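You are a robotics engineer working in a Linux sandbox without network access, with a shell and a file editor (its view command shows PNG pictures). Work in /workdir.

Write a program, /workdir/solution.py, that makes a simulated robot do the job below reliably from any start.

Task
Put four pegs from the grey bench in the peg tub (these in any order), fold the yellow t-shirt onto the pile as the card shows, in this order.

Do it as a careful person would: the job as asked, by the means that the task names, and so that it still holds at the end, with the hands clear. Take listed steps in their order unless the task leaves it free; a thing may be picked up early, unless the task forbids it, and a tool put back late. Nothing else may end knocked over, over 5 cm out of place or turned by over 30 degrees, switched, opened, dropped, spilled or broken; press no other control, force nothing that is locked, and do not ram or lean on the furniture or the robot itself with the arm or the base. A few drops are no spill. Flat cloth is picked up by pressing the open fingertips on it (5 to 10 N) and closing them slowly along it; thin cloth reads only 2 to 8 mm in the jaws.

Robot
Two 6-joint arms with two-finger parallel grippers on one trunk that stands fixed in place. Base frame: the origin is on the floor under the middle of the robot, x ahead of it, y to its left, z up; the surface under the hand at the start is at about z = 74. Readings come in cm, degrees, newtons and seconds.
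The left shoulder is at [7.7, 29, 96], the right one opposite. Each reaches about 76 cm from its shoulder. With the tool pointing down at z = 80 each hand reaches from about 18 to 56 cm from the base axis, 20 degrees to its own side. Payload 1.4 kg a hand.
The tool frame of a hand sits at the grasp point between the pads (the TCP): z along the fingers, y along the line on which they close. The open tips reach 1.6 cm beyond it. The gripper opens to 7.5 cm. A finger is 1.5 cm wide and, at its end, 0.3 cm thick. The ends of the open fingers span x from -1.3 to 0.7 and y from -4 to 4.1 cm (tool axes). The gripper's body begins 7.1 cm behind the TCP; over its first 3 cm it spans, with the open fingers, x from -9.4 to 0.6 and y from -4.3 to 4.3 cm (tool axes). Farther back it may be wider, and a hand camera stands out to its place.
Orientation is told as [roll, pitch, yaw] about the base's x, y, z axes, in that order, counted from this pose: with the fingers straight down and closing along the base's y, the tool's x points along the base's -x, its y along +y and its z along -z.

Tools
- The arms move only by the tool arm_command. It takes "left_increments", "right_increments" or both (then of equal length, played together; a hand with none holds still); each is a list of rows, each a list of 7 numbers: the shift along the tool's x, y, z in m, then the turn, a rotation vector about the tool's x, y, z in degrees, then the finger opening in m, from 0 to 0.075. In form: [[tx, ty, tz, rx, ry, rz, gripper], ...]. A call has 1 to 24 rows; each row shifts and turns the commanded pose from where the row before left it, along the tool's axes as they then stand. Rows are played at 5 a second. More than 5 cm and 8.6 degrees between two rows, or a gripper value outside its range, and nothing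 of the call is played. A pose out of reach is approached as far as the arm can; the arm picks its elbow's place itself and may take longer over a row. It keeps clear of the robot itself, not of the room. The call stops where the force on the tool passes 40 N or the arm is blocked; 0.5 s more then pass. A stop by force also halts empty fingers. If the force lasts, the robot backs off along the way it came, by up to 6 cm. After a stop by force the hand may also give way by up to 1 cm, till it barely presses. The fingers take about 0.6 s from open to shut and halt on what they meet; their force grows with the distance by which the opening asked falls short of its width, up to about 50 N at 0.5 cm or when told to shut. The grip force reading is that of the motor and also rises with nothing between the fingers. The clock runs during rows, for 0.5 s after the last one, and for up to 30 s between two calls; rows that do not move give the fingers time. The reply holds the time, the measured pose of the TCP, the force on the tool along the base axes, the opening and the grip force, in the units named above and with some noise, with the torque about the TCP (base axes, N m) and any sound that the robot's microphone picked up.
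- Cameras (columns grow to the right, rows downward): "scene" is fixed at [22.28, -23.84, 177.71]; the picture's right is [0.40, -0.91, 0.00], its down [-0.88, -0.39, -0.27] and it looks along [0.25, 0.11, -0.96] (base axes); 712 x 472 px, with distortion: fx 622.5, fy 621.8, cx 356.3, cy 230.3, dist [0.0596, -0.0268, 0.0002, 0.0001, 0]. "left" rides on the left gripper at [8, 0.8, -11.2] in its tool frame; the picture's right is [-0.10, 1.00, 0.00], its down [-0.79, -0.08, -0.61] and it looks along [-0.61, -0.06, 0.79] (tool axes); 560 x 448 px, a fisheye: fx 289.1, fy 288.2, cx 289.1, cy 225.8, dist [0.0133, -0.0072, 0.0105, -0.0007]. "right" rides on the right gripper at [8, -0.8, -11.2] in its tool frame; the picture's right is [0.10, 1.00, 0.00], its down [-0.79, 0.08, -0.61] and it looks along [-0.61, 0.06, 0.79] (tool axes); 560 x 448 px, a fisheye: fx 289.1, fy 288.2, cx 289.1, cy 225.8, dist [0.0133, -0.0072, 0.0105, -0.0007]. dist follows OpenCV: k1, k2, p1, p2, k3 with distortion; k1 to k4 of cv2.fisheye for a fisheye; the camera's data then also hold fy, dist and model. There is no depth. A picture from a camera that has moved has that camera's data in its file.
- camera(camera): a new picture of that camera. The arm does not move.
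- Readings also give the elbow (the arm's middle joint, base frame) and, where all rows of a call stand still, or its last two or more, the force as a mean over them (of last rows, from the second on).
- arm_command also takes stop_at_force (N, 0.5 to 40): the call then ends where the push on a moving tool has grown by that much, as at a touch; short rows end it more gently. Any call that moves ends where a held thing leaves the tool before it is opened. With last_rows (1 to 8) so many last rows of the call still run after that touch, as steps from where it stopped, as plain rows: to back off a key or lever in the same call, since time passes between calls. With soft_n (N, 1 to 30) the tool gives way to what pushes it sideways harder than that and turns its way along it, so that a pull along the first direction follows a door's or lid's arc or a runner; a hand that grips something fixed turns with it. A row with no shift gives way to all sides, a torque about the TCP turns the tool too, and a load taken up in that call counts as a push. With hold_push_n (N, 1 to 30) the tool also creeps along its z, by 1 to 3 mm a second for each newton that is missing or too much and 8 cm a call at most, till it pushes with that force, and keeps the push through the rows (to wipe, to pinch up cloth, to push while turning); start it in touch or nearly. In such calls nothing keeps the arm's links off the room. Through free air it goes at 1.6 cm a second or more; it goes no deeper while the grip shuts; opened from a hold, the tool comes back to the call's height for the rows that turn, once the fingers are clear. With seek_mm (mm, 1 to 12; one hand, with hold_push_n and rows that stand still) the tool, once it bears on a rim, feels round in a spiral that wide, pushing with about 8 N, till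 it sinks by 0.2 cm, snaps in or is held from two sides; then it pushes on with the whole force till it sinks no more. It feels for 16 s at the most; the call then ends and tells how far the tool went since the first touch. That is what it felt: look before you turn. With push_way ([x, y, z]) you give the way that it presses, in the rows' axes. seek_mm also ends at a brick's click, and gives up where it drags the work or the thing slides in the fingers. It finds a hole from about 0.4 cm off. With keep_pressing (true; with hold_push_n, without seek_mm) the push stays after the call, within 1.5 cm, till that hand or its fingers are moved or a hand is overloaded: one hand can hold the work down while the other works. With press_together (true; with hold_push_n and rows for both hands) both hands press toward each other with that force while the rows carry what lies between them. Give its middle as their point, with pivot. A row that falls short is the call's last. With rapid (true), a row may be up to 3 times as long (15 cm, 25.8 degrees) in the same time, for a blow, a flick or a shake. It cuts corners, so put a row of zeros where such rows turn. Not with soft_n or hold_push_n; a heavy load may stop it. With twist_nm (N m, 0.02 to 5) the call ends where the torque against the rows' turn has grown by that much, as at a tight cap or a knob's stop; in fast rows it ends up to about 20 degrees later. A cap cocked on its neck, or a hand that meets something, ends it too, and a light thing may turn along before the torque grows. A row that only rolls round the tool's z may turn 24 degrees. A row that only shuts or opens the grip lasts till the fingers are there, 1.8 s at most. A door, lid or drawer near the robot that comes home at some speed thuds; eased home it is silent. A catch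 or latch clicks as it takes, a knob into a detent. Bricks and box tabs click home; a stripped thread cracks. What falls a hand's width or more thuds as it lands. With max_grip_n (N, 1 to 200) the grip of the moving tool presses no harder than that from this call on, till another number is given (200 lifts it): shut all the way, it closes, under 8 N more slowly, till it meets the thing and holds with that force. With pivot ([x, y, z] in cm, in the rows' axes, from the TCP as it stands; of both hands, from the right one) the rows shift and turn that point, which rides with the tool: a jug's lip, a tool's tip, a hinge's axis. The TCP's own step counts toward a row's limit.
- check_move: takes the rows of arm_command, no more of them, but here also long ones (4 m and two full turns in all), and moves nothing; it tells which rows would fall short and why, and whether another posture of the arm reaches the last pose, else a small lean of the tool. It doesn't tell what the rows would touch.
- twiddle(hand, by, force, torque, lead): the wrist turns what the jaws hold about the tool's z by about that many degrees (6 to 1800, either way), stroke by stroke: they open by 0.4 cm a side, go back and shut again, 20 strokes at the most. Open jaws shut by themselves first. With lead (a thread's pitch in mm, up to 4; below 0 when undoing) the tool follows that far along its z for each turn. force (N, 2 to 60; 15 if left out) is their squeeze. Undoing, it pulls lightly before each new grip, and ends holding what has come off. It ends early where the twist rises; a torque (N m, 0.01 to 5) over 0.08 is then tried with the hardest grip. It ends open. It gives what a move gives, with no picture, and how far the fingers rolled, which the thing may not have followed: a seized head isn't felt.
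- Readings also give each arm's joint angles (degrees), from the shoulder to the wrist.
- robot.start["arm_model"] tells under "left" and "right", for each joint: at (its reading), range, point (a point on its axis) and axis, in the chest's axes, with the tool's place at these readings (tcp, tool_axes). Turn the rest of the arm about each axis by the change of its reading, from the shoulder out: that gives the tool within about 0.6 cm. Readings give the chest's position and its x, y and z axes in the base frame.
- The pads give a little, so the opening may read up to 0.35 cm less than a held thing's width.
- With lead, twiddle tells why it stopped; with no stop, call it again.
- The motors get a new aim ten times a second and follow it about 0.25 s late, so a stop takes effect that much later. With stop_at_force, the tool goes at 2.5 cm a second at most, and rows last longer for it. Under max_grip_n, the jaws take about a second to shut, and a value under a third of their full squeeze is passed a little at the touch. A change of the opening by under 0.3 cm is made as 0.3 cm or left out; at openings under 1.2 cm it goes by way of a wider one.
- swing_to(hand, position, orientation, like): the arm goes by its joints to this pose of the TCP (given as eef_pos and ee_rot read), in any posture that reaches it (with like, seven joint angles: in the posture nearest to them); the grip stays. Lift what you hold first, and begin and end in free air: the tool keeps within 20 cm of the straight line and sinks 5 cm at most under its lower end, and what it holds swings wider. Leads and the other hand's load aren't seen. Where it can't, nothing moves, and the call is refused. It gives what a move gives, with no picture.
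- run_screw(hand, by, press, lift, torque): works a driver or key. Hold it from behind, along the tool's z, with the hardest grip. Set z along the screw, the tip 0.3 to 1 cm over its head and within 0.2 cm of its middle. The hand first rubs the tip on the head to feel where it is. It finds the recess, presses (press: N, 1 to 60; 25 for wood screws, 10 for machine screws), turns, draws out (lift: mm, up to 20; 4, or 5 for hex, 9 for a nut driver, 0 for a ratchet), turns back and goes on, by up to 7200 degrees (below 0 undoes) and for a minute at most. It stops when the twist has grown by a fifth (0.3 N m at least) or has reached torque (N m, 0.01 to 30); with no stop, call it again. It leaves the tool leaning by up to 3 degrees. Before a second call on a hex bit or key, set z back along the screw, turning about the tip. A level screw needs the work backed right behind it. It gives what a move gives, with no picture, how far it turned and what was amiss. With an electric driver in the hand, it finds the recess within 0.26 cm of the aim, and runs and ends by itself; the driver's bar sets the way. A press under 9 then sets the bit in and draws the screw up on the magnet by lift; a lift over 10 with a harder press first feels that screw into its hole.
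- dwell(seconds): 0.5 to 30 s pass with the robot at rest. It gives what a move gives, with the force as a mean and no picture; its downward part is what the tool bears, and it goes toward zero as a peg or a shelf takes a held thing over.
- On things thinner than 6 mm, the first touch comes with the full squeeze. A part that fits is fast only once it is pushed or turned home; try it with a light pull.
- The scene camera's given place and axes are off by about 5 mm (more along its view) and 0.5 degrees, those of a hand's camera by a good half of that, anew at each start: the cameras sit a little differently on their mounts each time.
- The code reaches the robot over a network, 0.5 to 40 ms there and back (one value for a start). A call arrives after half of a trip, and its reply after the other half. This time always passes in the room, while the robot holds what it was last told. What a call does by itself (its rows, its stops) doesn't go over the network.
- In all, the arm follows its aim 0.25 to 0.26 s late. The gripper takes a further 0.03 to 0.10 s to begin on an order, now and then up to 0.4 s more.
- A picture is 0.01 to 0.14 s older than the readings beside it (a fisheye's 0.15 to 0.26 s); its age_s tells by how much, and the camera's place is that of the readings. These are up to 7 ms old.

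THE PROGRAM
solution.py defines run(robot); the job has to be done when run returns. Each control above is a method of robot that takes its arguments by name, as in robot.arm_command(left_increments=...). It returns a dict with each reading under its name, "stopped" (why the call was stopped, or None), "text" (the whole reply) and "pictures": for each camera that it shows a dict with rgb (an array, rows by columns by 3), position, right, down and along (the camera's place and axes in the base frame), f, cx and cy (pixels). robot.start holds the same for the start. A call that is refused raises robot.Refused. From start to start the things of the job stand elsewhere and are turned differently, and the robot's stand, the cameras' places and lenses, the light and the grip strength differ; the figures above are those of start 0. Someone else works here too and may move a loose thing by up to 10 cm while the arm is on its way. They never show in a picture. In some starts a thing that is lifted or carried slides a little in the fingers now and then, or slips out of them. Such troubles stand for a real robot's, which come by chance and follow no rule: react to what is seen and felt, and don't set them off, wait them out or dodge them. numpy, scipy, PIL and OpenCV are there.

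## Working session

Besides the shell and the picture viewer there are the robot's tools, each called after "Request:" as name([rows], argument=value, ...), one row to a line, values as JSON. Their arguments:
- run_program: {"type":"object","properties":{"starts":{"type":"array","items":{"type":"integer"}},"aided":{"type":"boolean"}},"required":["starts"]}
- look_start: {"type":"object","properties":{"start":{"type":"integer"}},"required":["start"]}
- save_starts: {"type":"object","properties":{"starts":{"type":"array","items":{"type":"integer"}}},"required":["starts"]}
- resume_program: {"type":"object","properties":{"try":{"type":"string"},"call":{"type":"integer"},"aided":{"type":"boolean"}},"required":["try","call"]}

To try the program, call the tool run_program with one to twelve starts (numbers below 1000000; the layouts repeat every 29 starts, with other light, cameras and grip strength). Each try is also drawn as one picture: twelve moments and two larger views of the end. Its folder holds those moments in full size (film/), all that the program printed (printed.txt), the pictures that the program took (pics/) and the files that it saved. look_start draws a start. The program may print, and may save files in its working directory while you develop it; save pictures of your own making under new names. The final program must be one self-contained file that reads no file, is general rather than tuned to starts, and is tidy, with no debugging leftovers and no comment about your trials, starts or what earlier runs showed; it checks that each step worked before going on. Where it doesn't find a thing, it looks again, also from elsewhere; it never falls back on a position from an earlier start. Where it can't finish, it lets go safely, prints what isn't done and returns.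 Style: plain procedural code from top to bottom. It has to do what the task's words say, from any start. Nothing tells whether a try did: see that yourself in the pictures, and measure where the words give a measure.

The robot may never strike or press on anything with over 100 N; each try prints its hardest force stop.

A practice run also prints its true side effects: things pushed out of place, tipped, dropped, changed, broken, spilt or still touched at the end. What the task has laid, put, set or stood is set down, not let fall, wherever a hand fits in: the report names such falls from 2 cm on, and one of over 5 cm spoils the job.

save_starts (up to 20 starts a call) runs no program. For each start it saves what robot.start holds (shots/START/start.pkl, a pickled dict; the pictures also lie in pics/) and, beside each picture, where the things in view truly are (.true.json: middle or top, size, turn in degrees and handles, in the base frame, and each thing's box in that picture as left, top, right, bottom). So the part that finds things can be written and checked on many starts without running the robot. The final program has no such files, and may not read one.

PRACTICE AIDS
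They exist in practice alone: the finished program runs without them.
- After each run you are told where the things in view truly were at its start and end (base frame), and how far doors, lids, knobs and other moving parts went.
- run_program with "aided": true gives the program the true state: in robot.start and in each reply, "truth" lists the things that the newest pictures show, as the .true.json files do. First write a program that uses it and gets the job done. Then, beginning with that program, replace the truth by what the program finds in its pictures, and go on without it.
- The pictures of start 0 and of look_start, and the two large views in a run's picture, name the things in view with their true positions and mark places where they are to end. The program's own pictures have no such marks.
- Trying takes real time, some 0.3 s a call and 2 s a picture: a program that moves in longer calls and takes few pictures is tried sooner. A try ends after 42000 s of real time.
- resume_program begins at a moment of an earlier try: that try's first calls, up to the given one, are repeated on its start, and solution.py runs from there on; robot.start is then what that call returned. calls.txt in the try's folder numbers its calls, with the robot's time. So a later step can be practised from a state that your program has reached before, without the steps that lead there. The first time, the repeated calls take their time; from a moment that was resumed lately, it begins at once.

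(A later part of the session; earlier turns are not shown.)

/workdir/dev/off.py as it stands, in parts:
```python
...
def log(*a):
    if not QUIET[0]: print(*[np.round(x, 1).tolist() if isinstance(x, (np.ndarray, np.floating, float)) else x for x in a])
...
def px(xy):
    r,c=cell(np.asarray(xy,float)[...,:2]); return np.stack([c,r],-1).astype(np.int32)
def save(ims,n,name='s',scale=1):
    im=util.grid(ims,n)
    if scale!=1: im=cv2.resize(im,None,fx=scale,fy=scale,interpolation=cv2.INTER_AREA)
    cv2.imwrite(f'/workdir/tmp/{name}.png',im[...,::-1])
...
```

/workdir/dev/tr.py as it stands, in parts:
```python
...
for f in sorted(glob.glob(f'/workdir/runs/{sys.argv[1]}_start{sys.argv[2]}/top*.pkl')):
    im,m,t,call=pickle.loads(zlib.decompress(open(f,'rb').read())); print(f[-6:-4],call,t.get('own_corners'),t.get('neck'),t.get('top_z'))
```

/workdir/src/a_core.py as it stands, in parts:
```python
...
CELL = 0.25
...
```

```bash
cd /workdir; cat > dev/fin.py <<'E'
"""fin.py run starts: packet and stack top views, enlarged"""
from off import *
run=sys.argv[1]; ims=[]; H=64; Z=3
for st in sys.argv[2:]:
    L=open(f'runs/{run}_start{st}/log.txt').read().split('\n'); n=0; want=[]
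    for l in L:
        m=re.match(r'\S+ seen (\d+)',l)
        if m: n=int(m[1])
        if re.match(r'\S+ checkpoint (sides|hem|pile)',l): want.append(n)
    want=want[-3:]+[n]
    row=[]
    for n in want:
        im,m,t,call=pickle.loads(zlib.decompress(open(f'runs/{run}_start{st}/top{n:02d}.pkl','rb').read())); r,c=np.argwhere(m).mean(0).astype(int)
        h=96 if m.sum()*CELL**2>520 else H
        im=np.pad(im,((h,h),(h,h),(0,0)))[r:r+2*h,c:c+2*h]; z=Z*H/h; im=cv2.resize(im,(2*H*Z,2*H*Z),interpolation=cv2.INTER_CUBIC)
        if t.get('own_corners'):
            for ch,p in zip('HHSSN',t['own_corners']+[t['neck']]):
                q=((px(p)-(c-h,r-h))*z).astype(int); cv2.circle(im,tuple(q.tolist()),2,(255,0,0),-1); cv2.putText(im,ch,tuple((q+3).tolist()),0,.4,(255,0,0),1)
        cv2.putText(im,f"{st}/{n} z{t.get('top_z')}",(2,18),0,.6,(255,255,255),2); row.append(im)
    ims+=row+[np.zeros((2*H*Z,2*H*Z,3),np.uint8)]*(4-len(row))
save(ims,4)
E
python3 dev/fin.py 030 117 124 129 133
```

```text
(no output)
```

View /workdir/tmp/s.png

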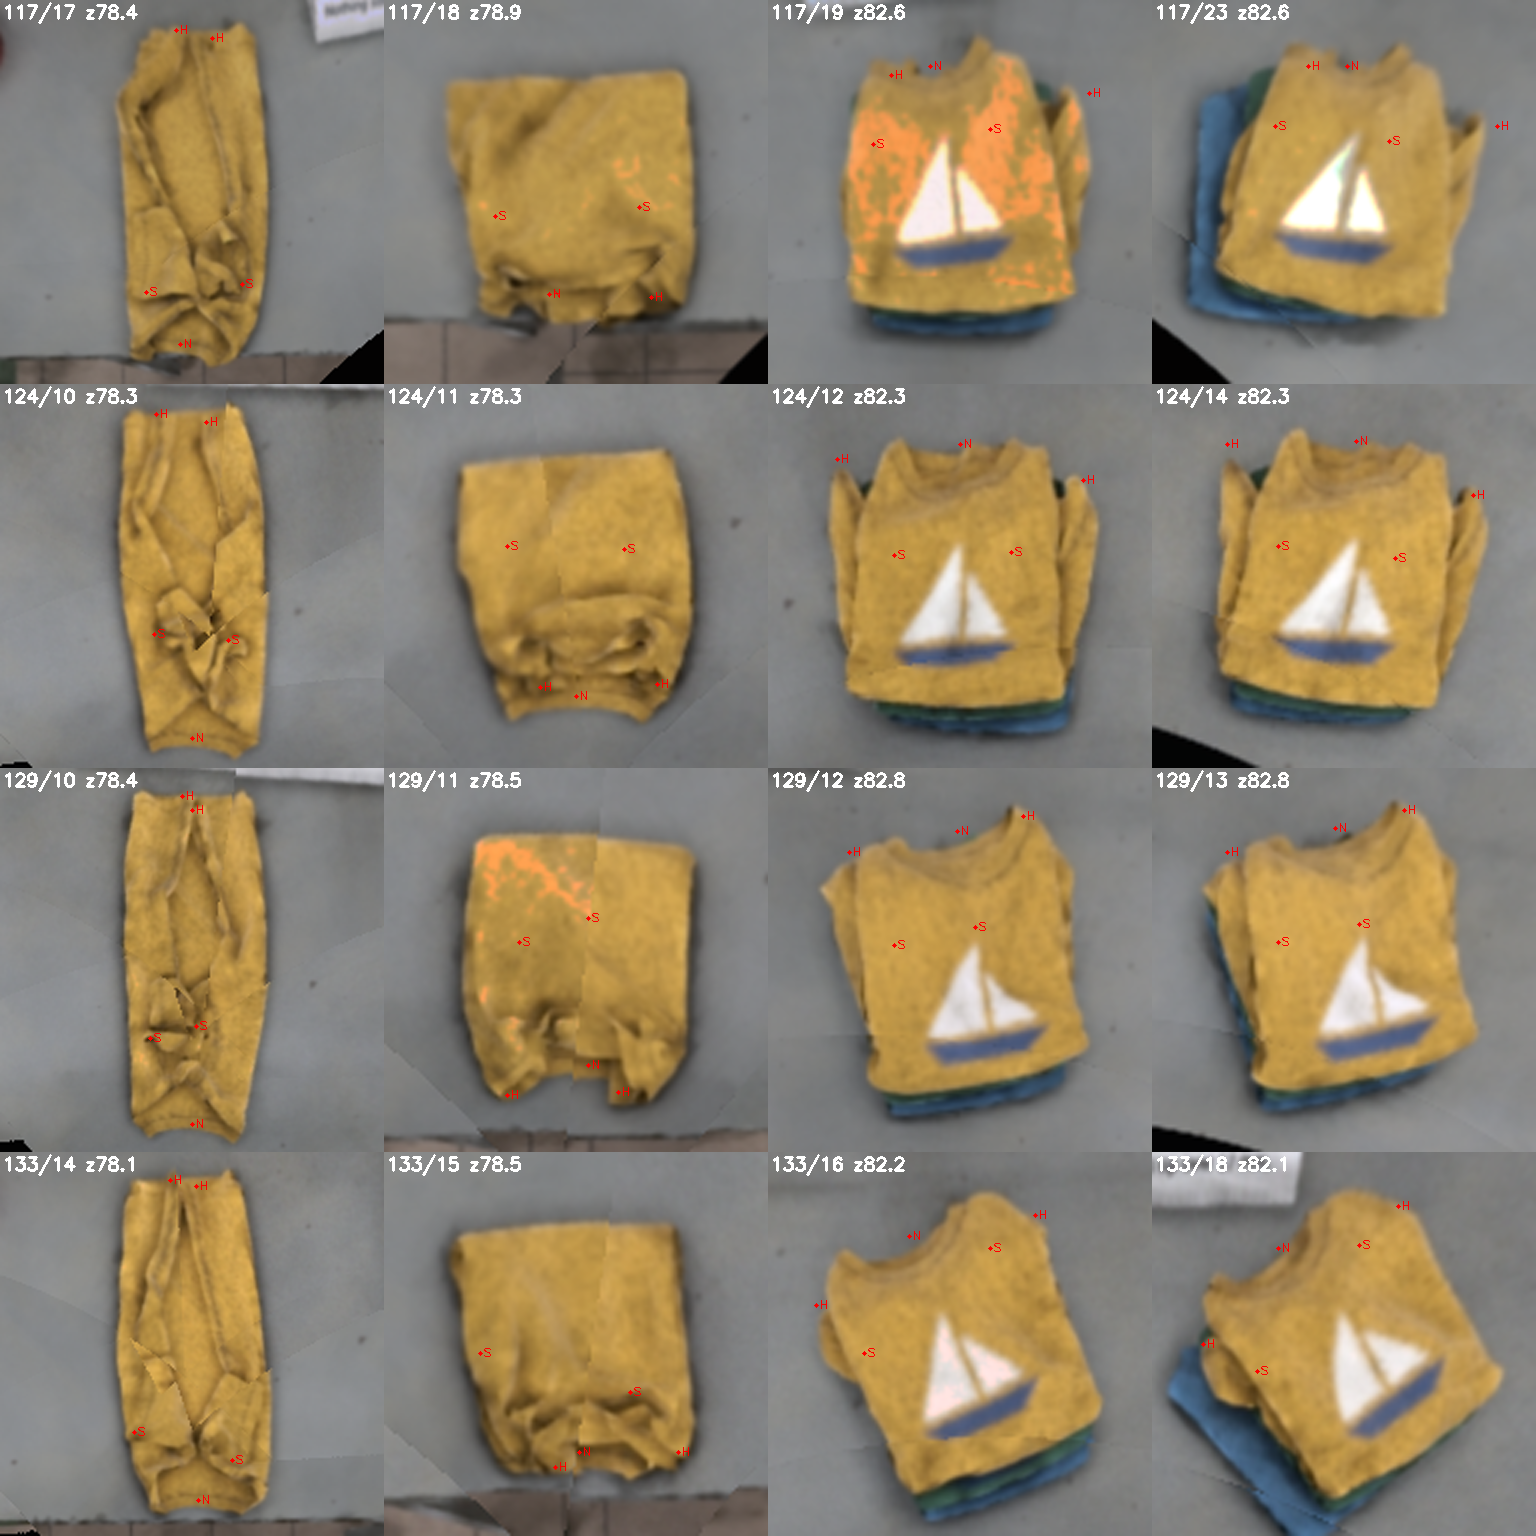

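```bash
which gcc cc g++ clang tcc rustc go as ld gfortran 2>/dev/null; python3 -V; python3 -m pip list 2>/dev/null | head -50; nproc; free -g | head -2; ls /workdir/runs/030_start124 /workdir/runs/030_start124/film; tail -5 /workdir/runs/030_start124/calls.txt
```

```text
Python 3.13.15
2
               total        used        free      shared  buff/cache   available
Mem:               3           0           3           0           0           3
/workdir/runs/030_start124:
calls.txt
ck_docked.pkl
ck_flat.pkl
ck_hem.pkl
ck_known.pkl
ck_pegs.pkl
ck_pile.pkl
ck_sides.pkl
film
film.png
log.txt
pics
printed.txt
solution.py
top01.pkl
top02.pkl
top03.pkl
top04.pkl
top05.pkl
top06.pkl
top07.pkl
top08.pkl
top09.pkl
top10.pkl
top11.pkl
top12.pkl
top13.pkl
top14.pkl
views.pkl

/workdir/runs/030_start124/film:
00_0s.png
01_40s.png
02_75s.png
03_100s.png
04_159s.png
05_221s.png
06_310s.png
07_433s.png
08_597s.png
09_700s.png
10_822s.png
11_942s.png
573 936.8 s camera
574 938.0 s arm_command
575 939.1 s dwell
576 939.1 s camera
577 941.7 s arm_command
```

```bash
cd /workdir; for s in 117 124 129 133 130; do echo == $s; sed -n '/checkpoint hem/,$p' runs/030_start$s/log.txt | grep -v -E "seen|shifts" | cut -c1-210 | sed -E "s/, None, None//g; s/\('t-sh.*//" | head -42; done
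```

```text
== 117
728:1125/5576 checkpoint hem
728:1125/5577 dock [44.5,-28.2] 0.0 49.7
730:1132/5582 press [0.1,-0.4,0.4]
731:1132/5583 press [0.1,-0.4,0.8]
732:1135/5587 dragged right [48.6,-72.1] [-1.3,13.9] [1.6,-1.7,0.9]
736:1138/5591 pile [49.0,-59.6] 180.0 20.2 17.0
736:1138/5591 slid ('gree', [49.9, -60.4, 77.1], -91.0) ('blue', [49.7, -61.4, 75.0], -94.0) 
738:1142/5594 press [-0.1,-0.2,0.5]
739:1142/5595 press [-0.1,-0.2,0.8]
740:1145/5599 dragged right [49.0,-59.6] [-2.0,13.9] [1.4,-1.9,0.8]
744:1148/5603 pile [48.2,-47.1] 180.0 20.2 17.5
744:1148/5603 slid ('gree', [49.4, -48.1, 77.1], -89.0) ('blue', [49.3, -49.1, 75.0], -92.0) 
746:1151/5606 press [0.1,-0.1,0.5]
747:1152/5607 press [0.1,-0.0,0.8]
748:1154/5610 dragged right [48.2,-47.1] [-2.7,13.7] [0.8,-1.9,1.0]
752:1158/5615 pile [46.2,-35.4] 3.6 20.6 17.4
752:1158/5615 slid ('gree', [47.2, -36.2, 77.1], -88.0) ('blue', [47.2, -37.1, 75.0], -90.0) 
752:1158/5615 checkpoint docked
760:1172/5639 press [0.0,0.0,0.5] [0.1,0.0,0.4]
761:1173/5659 shut 0.5 0.6
764:1183/5799 laid [0.3,-0.0,0.5] [0.2,-0.2,0.1] 0.5 0.6
775:1199/5832 stack ('gree', [47.2, -36.2, 77.1], -88.0) ('blue', [47.2, -37.1, 75.0], -90.0) 
775:1199/5832 off [-0.3,-0.8,-3.6,-0.1,2.9]
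775:1199/5832 checkpoint pile
778:1208/5858 pushed right [24.7,54.7,82.5,51.1,110.5,-67.4] 260.6 [-0.5,-14.0,-13.0,0.0,0.0] [-0.2,-0.1,0.3]
786:1217/5869 stack ('gree', [46.3, -50.8, 77.1], -101.0) ('blue', [46.5, -50.9, 75.0], -99.0) 
786:1217/5869 pile now [44.8,-49.7,-17.6,20.6,17.4]
789:1226/5894 pushed right [4.8,54.6,82.8,51.4,110.3,-66.0] 260.6 [0.1,-14.0,8.1,0.0,0.0] [0.0,-0.1,0.3]
797:1236/5905 stack ('gree', [44.7, -64.9, 77.1], -102.0) ('blue', [45.0, -65.0, 75.0], -99.0) 
797:1236/5905 pile now [42.7,-63.7,-1.5,20.6,17.4]
800:1244/5927 pushed right [-16.1,39.6,113.0,21.6,111.3,-105.7] 257.4 [2.2,-8.3,-11.2,0.0,0.0] [-0.2,-0.2,0.7]
808:1254/5943 stack ('gree', [46.7, -73.7, 77.1], -100.0) ('blue', [47.1, -71.1, 75.0], -96.0) 
808:1254/5943 pile now [45.1,-72.5,-7.4,20.6,17.4]
811:1259/5954 pushed right [-70.7,48.2,95.0,11.8,50.0,-54.0] -9.4 [3.5,0.4,-2.0,0.0,0.0] [-0.1,-0.3,0.3]
819:1267/5967 stack ('gree', [49.3, -73.8, 77.1], -101.0) ('blue', [49.6, -71.3, 75.0], -96.0) 
819:1267/5967 pile now [48.1,-72.5,-10.5,20.6,17.4]
829:1283/5979 rim left 0.4 [65.0,25.0] [52.3,-12.5] [3.4,70.7,41.6,60.0,98.8,-71.6]
== 124
495:806/3123 checkpoint hem
495:806/3124 dock [43.8,-27.8] 0.0 27.4
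497:812/3129 press [0.1,0.1,0.5]
498:813/3130 press [0.1,0.1,0.8]
499:815/3135 dragged right [46.2,-52.8] [-1.4,13.9] [1.0,-1.5,1.0]
503:819/3139 pile [45.8,-40.5] 1.6 21.0 17.9
503:819/3139 slid ('gree', [46.7, -40.6, 77.1], -88.0) ('blue', [46.9, -42.2, 75.0], -92.0) 
505:822/3142 press [0.1,0.2,0.5]
506:823/3144 press [0.1,0.3,0.9]
507:825/3148 dragged right [45.8,-40.5] [-2.2,13.8] [-0.0,-1.9,1.2]
514:832/3155 pile [43.4,-28.5] 180.0 21.0 17.8
514:832/3155 slid ('gree', [44.3, -28.9, 77.1], -89.0) ('blue', [44.4, -30.6, 75.0], -93.0) 
514:832/3156 checkpoint docked
522:845/3190 press [-0.0,0.2,0.6] [0.2,0.2,0.6]
523:846/3220 shut 0.6 0.6
525:856/3386 laid [0.8,-0.0,0.6] [0.3,-0.1,0.4] 0.5 0.6
535:877/3515 stack ('gree', [44.3, -28.8, 77.1], -89.0) ('blue', [44.4, -30.5, 75.0], -93.0) 
535:877/3515 off [0.3,-0.4,1.7,0.7,4.0]
535:877/3515 checkpoint pile
538:885/3555 pushed right [34.9,57.6,76.9,58.5,107.9,-53.1] 267.6 [1.6,-13.9,-2.4,0.0,0.0] [-0.0,0.2,0.2]
546:894/3579 stack ('gree', [44.9, -42.4, 77.1], -96.0) ('blue', [45.2, -42.8, 75.0], -95.0) 
546:894/3579 pile now [43.2,-41.9,-8.2,21.0,17.8]
549:902/3615 pushed right [18.3,46.9,98.5,44.9,109.6,-61.7] 267.6 [2.9,-10.9,5.8,0.0,0.0] [-0.1,-0.0,0.3]
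557:912/3636 stack ('gree', [46.6, -53.2, 77.1], -96.0) ('blue', [46.8, -53.2, 75.0], -94.0) 
557:912/3636 pile now [45.1,-53.0,-6.7,21.0,17.8]
567:928/3648 rim left 0.6 [45.5,41.9] [46.7,23.7] [13.4,25.9,124.4,20.0,92.3,103.2]
== 129
501:786/3020 checkpoint hem
501:786/3022 dock [47.2,-31.2] 15.0 18.6
504:794/3028 press [0.2,0.2,0.5]
505:795/3030 press [0.2,0.2,0.8]
506:797/3034 dragged right [50.5,-48.7] [-2.5,13.8] [0.2,-1.3,0.9]
510:801/3038 pile [48.1,-36.5] 14.0 21.2 17.7
510:801/3038 slid ('gree', [49.2, -36.8, 77.1], -77.0) ('blue', [49.4, -37.0, 75.0], -80.0) 
510:801/3039 checkpoint docked
518:814/3064 press [-0.0,0.3,0.2] [0.1,0.2,0.5]
519:815/3088 press [-0.2,0.1,0.5] [0.1,0.3,0.6]
520:816/3117 shut 0.4 0.6
523:826/3323 laid [0.1,0.3,0.3] [0.3,0.3,0.2] 0.4 0.6
534:843/3362 stack ('gree', [49.1, -36.8, 77.1], -77.0) ('blue', [49.4, -37.0, 75.0], -80.0) 
534:843/3362 off [-0.3,-1.3,-0.3,-0.5,2.3]
534:843/3362 checkpoint pile
537:852/3389 pushed right [24.4,48.2,95.5,40.5,111.6,-78.8] 285.7 [2.3,-12.2,1.7,0.0,0.0] [0.0,0.3,0.0]
545:862/3399 stack ('gree', [51.7, -48.8, 77.1], -76.0) ('blue', [51.9, -48.3, 75.0], -76.0) 
545:862/3399 pile now [50.2,-48.8,15.6,21.2,17.7]
555:878/3412 rim left 0.4 [55.8,37.2] [52.8,20.2] [7.1,40.6,98.6,31.6,93.8,111.8]
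== 133
655:1083/4879 checkpoint hem
655:1083/4880 dock [50.5,-30.5] 25.0 29.7
658:1094/4888 press [0.3,0.1,0.5]
659:1095/4889 press [0.2,0.1,0.7]
660:1097/4892 dragged right [54.6,-59.4] [-2.0,13.9] [0.3,-1.4,0.8]
664:1102/4898 pile [52.5,-47.3] 19.4 21.1 17.3
664:1102/4898 slid ('gree', [53.3, -47.3, 77.1], -73.0) ('blue', [53.5, -47.7, 75.0], -76.0) 
666:1106/4901 press [0.1,0.1,0.4]
667:1107/4903 press [0.1,0.1,0.8]
668:1109/4906 dragged right [52.5,-47.3] [-1.7,13.9] [-0.0,-1.5,1.0]
675:1116/4914 pile [50.5,-35.3] 25.8 21.2 17.3
675:1116/4914 slid ('gree', [51.4, -35.4, 77.1], -67.0) ('blue', [51.6, -36.3, 75.0], -70.0) 
677:1120/4917 press [0.2,0.1,0.4]
678:1120/4919 press [0.2,0.2,0.7]
679:1122/4921 dragged right [50.5,-35.3] [0.0,5.3] [-0.0,-1.5,0.9]
683:1126/4925 pile [50.4,-31.9] 25.8 21.0 17.3
683:1126/4925 slid ('gree', [51.2, -32.0, 77.1], -67.0) ('blue', [51.4, -33.0, 75.0], -70.0) 
683:1126/4926 checkpoint docked
691:1139/4953 press [0.1,-0.2,0.5] [0.0,0.3,0.4]
692:1140/4975 shut 0.4 0.6
695:1150/5221 laid [0.2,-0.2,0.4] [0.3,0.2,0.1] 0.3 0.5
706:1172/5325 stack ('gree', [51.2, -32.0, 77.1], -67.0) ('blue', [51.4, -33.0, 75.0], -70.0) 
706:1172/5325 off [0.6,-0.1,0.3,-0.0,3.2]
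706:1172/5325 checkpoint pile
709:1181/5355 pushed right [29.4,50.1,91.7,39.7,112.0,-86.1] 294.2 [2.1,-13.8,-1.6,0.0,0.0] [0.3,-0.1,0.6]
717:1191/5373 stack ('gree', [55.1, -45.7, 77.1], -69.0) ('blue', [54.3, -43.8, 75.0], -66.0) 
717:1191/5373 pile now [53.6,-46.0,25.3,21.0,17.3]
720:1198/5402 pushed right [8.3,44.4,101.4,17.3,133.5,66.3] 294.2 [1.0,-13.5,-1.1,0.0,0.0] [0.7,0.3,0.6]
728:1206/5422 stack ('gree', [60.3, -58.7, 77.1], -56.0) ('blue', [58.7, -56.3, 75.0], -52.0) 
728:1206/5422 pile now [59.7,-58.6,36.4,21.0,17.3]
728:1206/5422 Traceback (most recent call last):
  File "solution.py", line 1915, in run
    push_pile_home(off)
    ~~~~~~~~~~~~~~^^^^^
  File "solution.py", line 1888, in push_pile_home
    raise Trouble("the pile is not back in its place")
<run_path>.Trouble: the pile is not back in its place

== 130
605:1017/3976 checkpoint hem
605:1017/3977 dock [44.0,-28.5] 0.0 22.2
607:1022/3982 press [0.2,-0.1,0.6]
608:1023/3983 press [0.2,-0.1,0.9]
609:1025/3987 dragged right [42.8,-48.6] [0.8,14.0] [-0.5,-2.0,1.1]
616:1032/3994 pile [43.2,-36.1] 180.0 20.7 17.5
616:1032/3994 slid ('gree', [44.5, -37.0, 77.1], -91.0) ('blue', [44.3, -38.0, 75.0], -94.0) 
618:1035/3998 press [0.3,0.1,0.6]
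619:1036/3999 press [0.3,0.1,0.9]
620:1038/4002 dragged right [43.2,-36.1] [0.8,8.4] [-0.6,-2.9,1.3]
627:1044/4010 pile [42.9,-30.1] 180.0 21.0 17.5
627:1044/4010 slid ('gree', [44.3, -30.9, 77.1], -91.0) ('blue', [44.2, -32.0, 75.0], -94.0) 
629:1047/4014 press [0.2,0.1,0.6]
630:1048/4015 press [0.2,0.1,0.9]
631:1049/4017 dragged right [42.9,-30.1] [1.2,1.8] [-0.8,-1.3,1.1]
638:1056/4025 pile [43.0,-29.8] 180.0 20.8 17.8
638:1056/4025 slid ('gree', [44.5, -30.5, 77.1], -91.0) ('blue', [44.3, -31.6, 75.0], -94.0) 
640:1059/4029 press [0.1,0.2,0.6]
641:1060/4030 press [0.1,0.2,0.8]
642:1061/4032 dragged right [43.0,-29.8] [1.1,1.4] [-0.9,-0.9,1.0]
649:1067/4039 pile [43.1,-29.6] 180.0 21.0 17.5
649:1067/4039 slid ('gree', [44.5, -30.3, 77.1], -91.0) ('blue', [44.4, -31.5, 75.0], -94.0) 
649:1067/4042 dock [49.8,-18.5] 0.0 22.3
651:1072/4046 STOP stopped in row 4 (right hand): the force on the tool passed its limit at 40 N (the readings are from after the stop); the commanded pose is now the measured one []
651:1072/4046 Traceback (most recent call last):
  File "solution.py", line 1910, in run
    fetch_pile(fold, collar)
    ~~~~~~~~~~^^^^^^^^^^^^^^
  File "solution.py", line 1798, in fetch_pile
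    press({hand: way[0]}, DRAG_PRESS)
    ~~~~~^^^^^^^^^^^^^^^^^^^^^^^^^^^^
  File "solution.py", line 1135, in press
    move({hand: [goals[hand]] for hand in goals}, step=2, rest=1)
    ~~~~^^^^^^^^^^^^^^^^^^^^^^^^^^^^^^^^^^^^^^^^^^^^^^^^^^^^^^^^^
  File "solution.py", line 342, in move
    raise Trouble(state["reply"]["stopped"] or "a move fell short")
<run_path>.Trouble: stopped in row 4 (right hand): the force on the tool passed its limit at 40 N (the readings are from after the stop); the commanded pose is now the measured one
```

```bash
cd /workdir; for s in 118 121 144 116 127 128 136 130; do echo == $s; grep -n -B2 -E "STOP|carry" runs/030_start$s/log.txt | grep -v -E "^--|seen" | sed -E 's/\(the readings are.*one//; s/the commanded pose is now the measured one//' | cut -c1-260; done | head -120
```

```text
== 118
15-121:180/272 peg left [30.1,-7.2] -151.9 4.8 [[31.3, -7.6, 74.8]]
16-124:186/277 took 1.4 [0.1,-0.1,0.2]
17:125:188/278 STOP stopped in row 1 (left hand): the held thing left the tool;  []
28-205:294/392 peg left [30.2,-7.6] -147.1 4.8 [[31.5, -8.3, 74.8]]
29-208:300/396 took 1.4 [0.1,0.0,0.2]
30:209:301/397 STOP stopped in row 1 (left hand): the held thing left the tool;  []
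105-464:689/2520 taut 30.4 False
106-464:689/2521 lay two 30.4 [25.8,3.0] 0.0 0.1
107:465:692/2559 STOP stopped in row 11 (left hand): the arm was blocked;  []
108-465:692/2559 trouble stopped in row 11 (left hand): the arm was blocked; 
109:466:694/2575 STOP stopped in row 2 (left hand): the arm was blocked;  []
114-474:710/2727 pair [[46.3,7.3],[42.0,-39.2]] False
115-474:710/2727 lay two 42.7 [25.8,3.0] 0.0 0.1
116:476:717/2732 STOP stopped in row 5 (left hand): the force on the tool passed its limit at 40 N  []
127-504:765/2930 lay two 41.0 [25.8,3.0] 0.0 0.1
128-510:774/2938 shifts [0.5,-0.2,0.0] [0.0,0.0,0.0]
129:511:777/2950 STOP stopped in row 3 (left hand): the force on the tool passed its limit at 40 N  []
161-593:907/3543 press [0.1,-0.2,0.5]
162-594:908/3555 press [-0.3,-0.5,0.9]
163:595:908/3566 STOP stopped in row 2 (right hand): the force on the tool passed its limit at 52 N  []
168-616:945/3614 strip right [46.2,9.8] -90.0 -0.6
169-619:948/3617 shifts [-0.2,0.0,0.0]
170:621:951/3632 STOP stopped in row 4 (right hand): the force on the tool passed its limit at 42 N  []
== 121
82-353:544/2034 taut 30.2 False
83-353:544/2034 lay two 30.2 [34.0,-1.5] 0.0 14.3
84:356:557/2179 STOP None ["right hand out of reach, approached as far as the arm can: row 1 (row 1: the arm can't take that pose from this posture; short by 0.0 cm and 5.0 degrees)"]
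123-495:832/3330 taut 44.7 False
124-495:832/3331 lay two 44.7 [34.0,-1.5] 0.0 14.3
125:498:838/3420 STOP None ["right hand out of reach, approached as far as the arm can: row 1 (row 1: the arm can't take that pose from this posture; short by 0.0 cm and 4.0 degrees)"]
152-572:959/3939 taut 32.4 False
153-572:959/3939 lay two 32.4 [34.0,-1.5] 0.0 14.4
154:575:968/4096 STOP None ["right hand out of reach, approached as far as the arm can: row 1 (row 1: the arm can't take that pose from this posture; short by 0.0 cm and 8.0 degrees)"]
166-613:1032/4327 press [-1.3,-2.8,0.5]
167-614:1032/4337 shut 0.0
168:616:1034/4356 STOP stopped in row 4 (right hand): the force on the tool passed its limit at 40 N  []
186-676:1146/4857 shut 0.2 0.3
187-677:1150/4905 trouble the cloth slipped
188:678:1153/4956 STOP stopped in row 13 (left hand): the force on the tool passed its limit at 52 N  []
189-678:1153/4956 trouble letting go stopped in row 13 (left hand): the force on the tool passed its limit at 52 N 
190:712:1195/5346 STOP None ['right hand out of reach, approached as far as the arm can: row 5 (row 5: joint 4 at its end (1 is at the shoulder); short by 3.5 cm and 2.0 degrees)']
== 144
65-335:499/1835 taut 47.5 False
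66-335:499/1836 lay two 47.5 [69.8,8.5] 180.0 19.7
67:338:505/1946 STOP None ['left hand out of reach, approached as far as the arm can: row 1 (row 1: the arm is stretched; short by 0.0 cm and 3.0 degrees)']
105-444:680/2848 taut 48.0 False
106-444:680/2849 lay two 48.0 [69.8,8.5] 180.0 19.6
107:447:686/2916 STOP None ['right hand out of reach, approached as far as the arm can: row 1 (row 1: the arm is stretched; short by 0.0 cm and 4.0 degrees)']
131-510:790/3375 taut 45.2 False
132-510:790/3376 lay two 45.2 [69.8,8.5] 180.0 20.3
133:513:796/3470 STOP None ['right hand out of reach, approached as far as the arm can: row 1 (row 1: the arm is stretched; short by 0.0 cm and 5.0 degrees)']
157-572:895/3892 taut 54.8 False
158-572:895/3892 lay two 54.8 [32.2,14.5] -5.0 24.5
159:575:904/4023 STOP None ["right hand out of reach, approached as far as the arm can: row 1 (row 1: the arm can't take that pose from this posture; short by 0.0 cm and 8.0 degrees)"]
331-997:1560/6910 span 25.6 -2.5
332-998:1561/6916 trouble the cloth slipped
333:999:1563/6932 STOP stopped in row 9 (right hand): the force on the tool passed its limit at 49 N  []
334-999:1563/6932 trouble letting go stopped in row 9 (right hand): the force on the tool passed its limit at 49 N 
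335:1000:1564/6941 STOP stopped in row 5 (right hand): the force on the tool passed its limit at 41 N  []
336-1000:1564/6941 trouble letting go stopped in row 5 (right hand): the force on the tool passed its limit at 41 N 
337-1001:1567/6954 strip left [57.5,-12.5] 110.0 0.3
338:1003:1571/6978 STOP None ['left hand out of reach, approached as far as the arm can: row 6 (row 6: joint 4 at its end (1 is at the shoulder); short by 4.1 cm and 6.0 degrees)']
354-1036:1622/7170 taut 45.2 False
355-1036:1622/7171 lay two 45.2 [69.8,8.5] 180.0 20.3
356:1039:1628/7218 STOP None ['right hand out of reach, approached as far as the arm can: row 1 (row 1: the arm is stretched; short by 0.0 cm and 4.0 degrees)']
378-1103:1737/7446 taut 43.6 False
379-1103:1737/7446 lay two 43.6 [69.8,8.5] 180.0 20.7
380:1106:1743/7490 STOP None ['right hand out of reach, approached as far as the arm can: row 1 (row 1: the arm is stretched; short by 0.0 cm and 4.0 degrees)']
== 116
157-519:807/3981 press [0.1,-0.3,0.6] [0.2,0.7,0.4]
158-520:809/4012 shut 0.2 0.4
159:521:810/4043 STOP stopped in row 5 (left hand): the arm was blocked (arm near the other arm);  []
== 127
131-483:782/3351 press [-0.1,-0.1,0.7] [0.1,0.1,0.5]
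132-484:783/3362 shut 0.3 0.2
133:484:783/3362 carry [0.8,-0.1,-1.5,2.2,6.6,10.8] [[44.8,18.2,84.5,-20.6,42.3,77.5,60.2,90.0,36.2],[41.5,16.1,92.8,-23.2,35.1,70.4,74.5,90.0,16.1],[37.1,13.2,100.7,-27.9,26.7,64.9,85.4,90.0,-3.5],[31.7,9.7,108.3,-34.8,9.1,70.5,82.4,91.1,-22.5],[25.4,5.6,115.
335-1040:1751/7493 press [0.0,-0.1,0.8] [0.2,0.2,0.4]
336-1041:1756/7529 shut 0.5 0.2
337:1041:1756/7529 carry [-3.6,0.9,-0.7,0.3,6.0,10.8] [[49.4,13.5,84.5,-24.7,57.6,49.8,72.6,90.0,44.4],[45.5,12.0,92.8,-26.8,46.8,50.3,79.9,89.9,22.4],[40.4,9.9,100.7,-30.5,32.5,55.5,83.0,90.0,1.0],[34.0,7.3,108.3,-36.2,17.7,59.6,84.8,90.9,-19.8],[26.6,4.3,115
345-    ~~~~~~~^^^^^^^^^^^^^^^^^^^^^^^^^^^^^^^^^^^^^^^^^^^^^^^^^^^^^^^^^^^^^^^^^^^^^^^^^^^^^^^^^
346-  File "solution.py", line 1238, in lift_to
347:    carry({hand: aim_point(hand) + (points[hand] - aim_point(hand)) * shares for hand in points}, yaws)
348-    ~~~~~^^^^^^^^^^^^^^^^^^^^^^^^^^^^^^^^^^^^^^^^^^^^^^^^^^^^^^^^^^^^^^^^^^^^^^^^^^^^^^^^^^^^^^^^^^^^^^
349:  File "solution.py", line 1186, in carry
== 128
215-728:1209/5416 press [0.3,-0.7,0.5] [-0.1,-0.1,0.5]
216-729:1210/5433 shut 0.3 0.4
217:729:1210/5433 carry [0.4,0.9,-1.1,1.8,6.6,10.1] [[55.0,-13.6,82.7,-41.8,69.2,40.5,25.3,89.9,2.0],[56.6,-10.9,89.7,-38.8,66.5,29.7,38.8,90.1,-2.2],[58.6,-7.3,96.4,-34.8,57.6,34.6,37.8,90.4,-6.3],[61.2,-2.9,102.8,-29.9,51.9,34.3,37.8,90.8,-10.5],[64.2,2.2,10
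== 136
== 130
172-649:1067/4039 slid ('gree', [44.5, -30.3, 77.1], -91.0, None, None) ('blue', [44.4, -31.5, 75.0], -94.0, None, None) ('t-sh', [37.8, 0.5, 75.5], None, 78.7, [[46.7, 8.8, 75.9], [25.6, 6.4, 74.2], [24.4, -4.0, 74.2], [45.8, -9.1, 75.6]])
173-649:1067/4042 dock [49.8,-18.5] 0.0 22.3
174:651:1072/4046 STOP stopped in row 4 (right hand): the force on the tool passed its limit at 40 N  []
```

```bash
cd /workdir; cat > dev/pick.py <<'E'
"""pick.py run st:n st:n ... : chosen top views"""
from off import *
run=sys.argv[1]; ims=[]; H=int(os.environ.get('H',112)); Z=float(os.environ.get('Z',1.4))
for a in sys.argv[2:]:
    st,ns=a.split(':')
    for n in map(int,ns.split(',')):
        im,m,t,call=pickle.loads(zlib.decompress(open(f'runs/{run}_start{st}/top{n:02d}.pkl','rb').read())); r,c=np.argwhere(m).mean(0).astype(int)
        im=np.pad(im,((H,H),(H,H),(0,0)))[r:r+2*H,c:c+2*H]; im=cv2.resize(im,None,fx=Z,fy=Z,interpolation=cv2.INTER_CUBIC)
        if t.get('own_corners'):
            for ch,p in zip('HHSSN',t['own_corners']+[t['neck']]):
                q=((px(p)-(c-H,r-H))*Z).astype(int); cv2.circle(im,tuple(q.tolist()),2,(255,0,0),-1); cv2.putText(im,ch,tuple((q+3).tolist()),0,.4,(255,0,0),1)
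        cv2.putText(im,f"{st}/{n}",(2,18),0,.6,(255,255,255),2); ims.append(im)
C=int(os.environ.get('C',5)); ims+=[ims[0]*0]*(-len(ims)%C); save(ims,C)
E
python3 dev/pick.py 030 124:5,6 133:5,6 117:13 127:12,13,14,19 128:7,8,9,13,14 136:5,7,8,9 130:8,9
```

```text
(no output)
```

View /workdir/tmp/s.png

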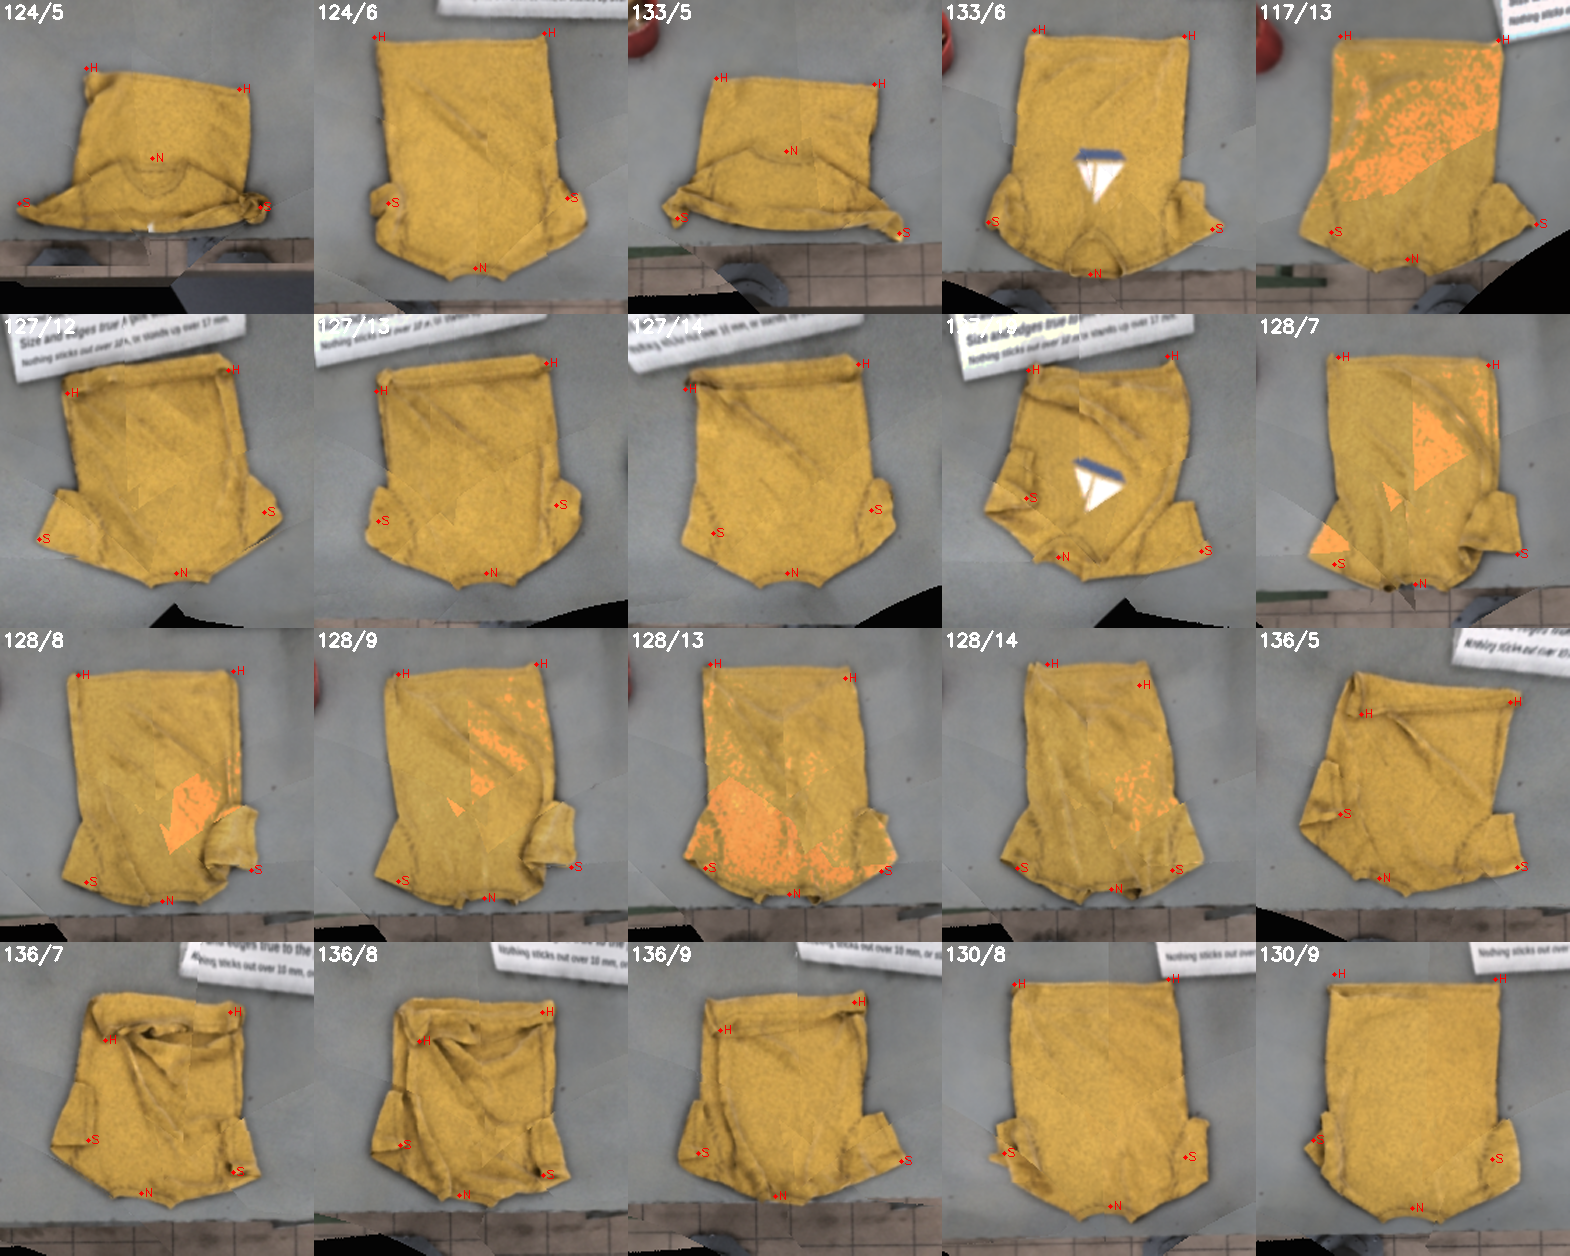

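```bash
cd /workdir; ls; ls src dev; wc -l src/*
```

```text
dev
pics
runs
shots
solution.py
src
start0
tmp
dev:
an10.py
an10b.py
big.py
c5.py
cal1.py
cal2.py
cal3.py
cal4.py
card.py
cl.py
close.py
dry.py
e1.py
e2.py
e3.py
e4.py
ed.py
fake.py
fin.py
g1.py
g2.py
g3.py
g4.py
g5.py
hooks.py
hooks2.py
k1.py
lay.py
lib.py
lib2.py
maps.py
mk.sh
mos.py
off.py
pick.py
r1.py
r2.py
r3.py
r4.py
r5.py
r6.py
s0.py
s1.py
sheet.py
sheet2.py
t1.py
t10.py
t11.py
t12.py
t13.py
t14.py
t15.py
t16.py
t17.py
t18.py
t19.py
t2.py
t20.py
t21.py
t3.py
t4.py
t5.py
t6.py
t7.py
t8.py
t9.py
tk.py
tops.py
tr.py
u1.py
u10.py
u2.py
u3.py
u4.py
u5.py
u6.py
u7.py
u8.py
u9.py
util.py
v1.py
x1.py
x2.py
x3.py
x4.py
x5.py
y1.py
y2.py
y3.py
y4.py

src:
a_core.py
b_sight.py
c_bench.py
d_pegs.py
e_cloth.py
f_fold.py
g_pile.py
  438 src/a_core.py
  258 src/b_sight.py
  120 src/c_bench.py
  209 src/d_pegs.py
  507 src/e_cloth.py
  159 src/f_fold.py
  235 src/g_pile.py
 1926 total
```

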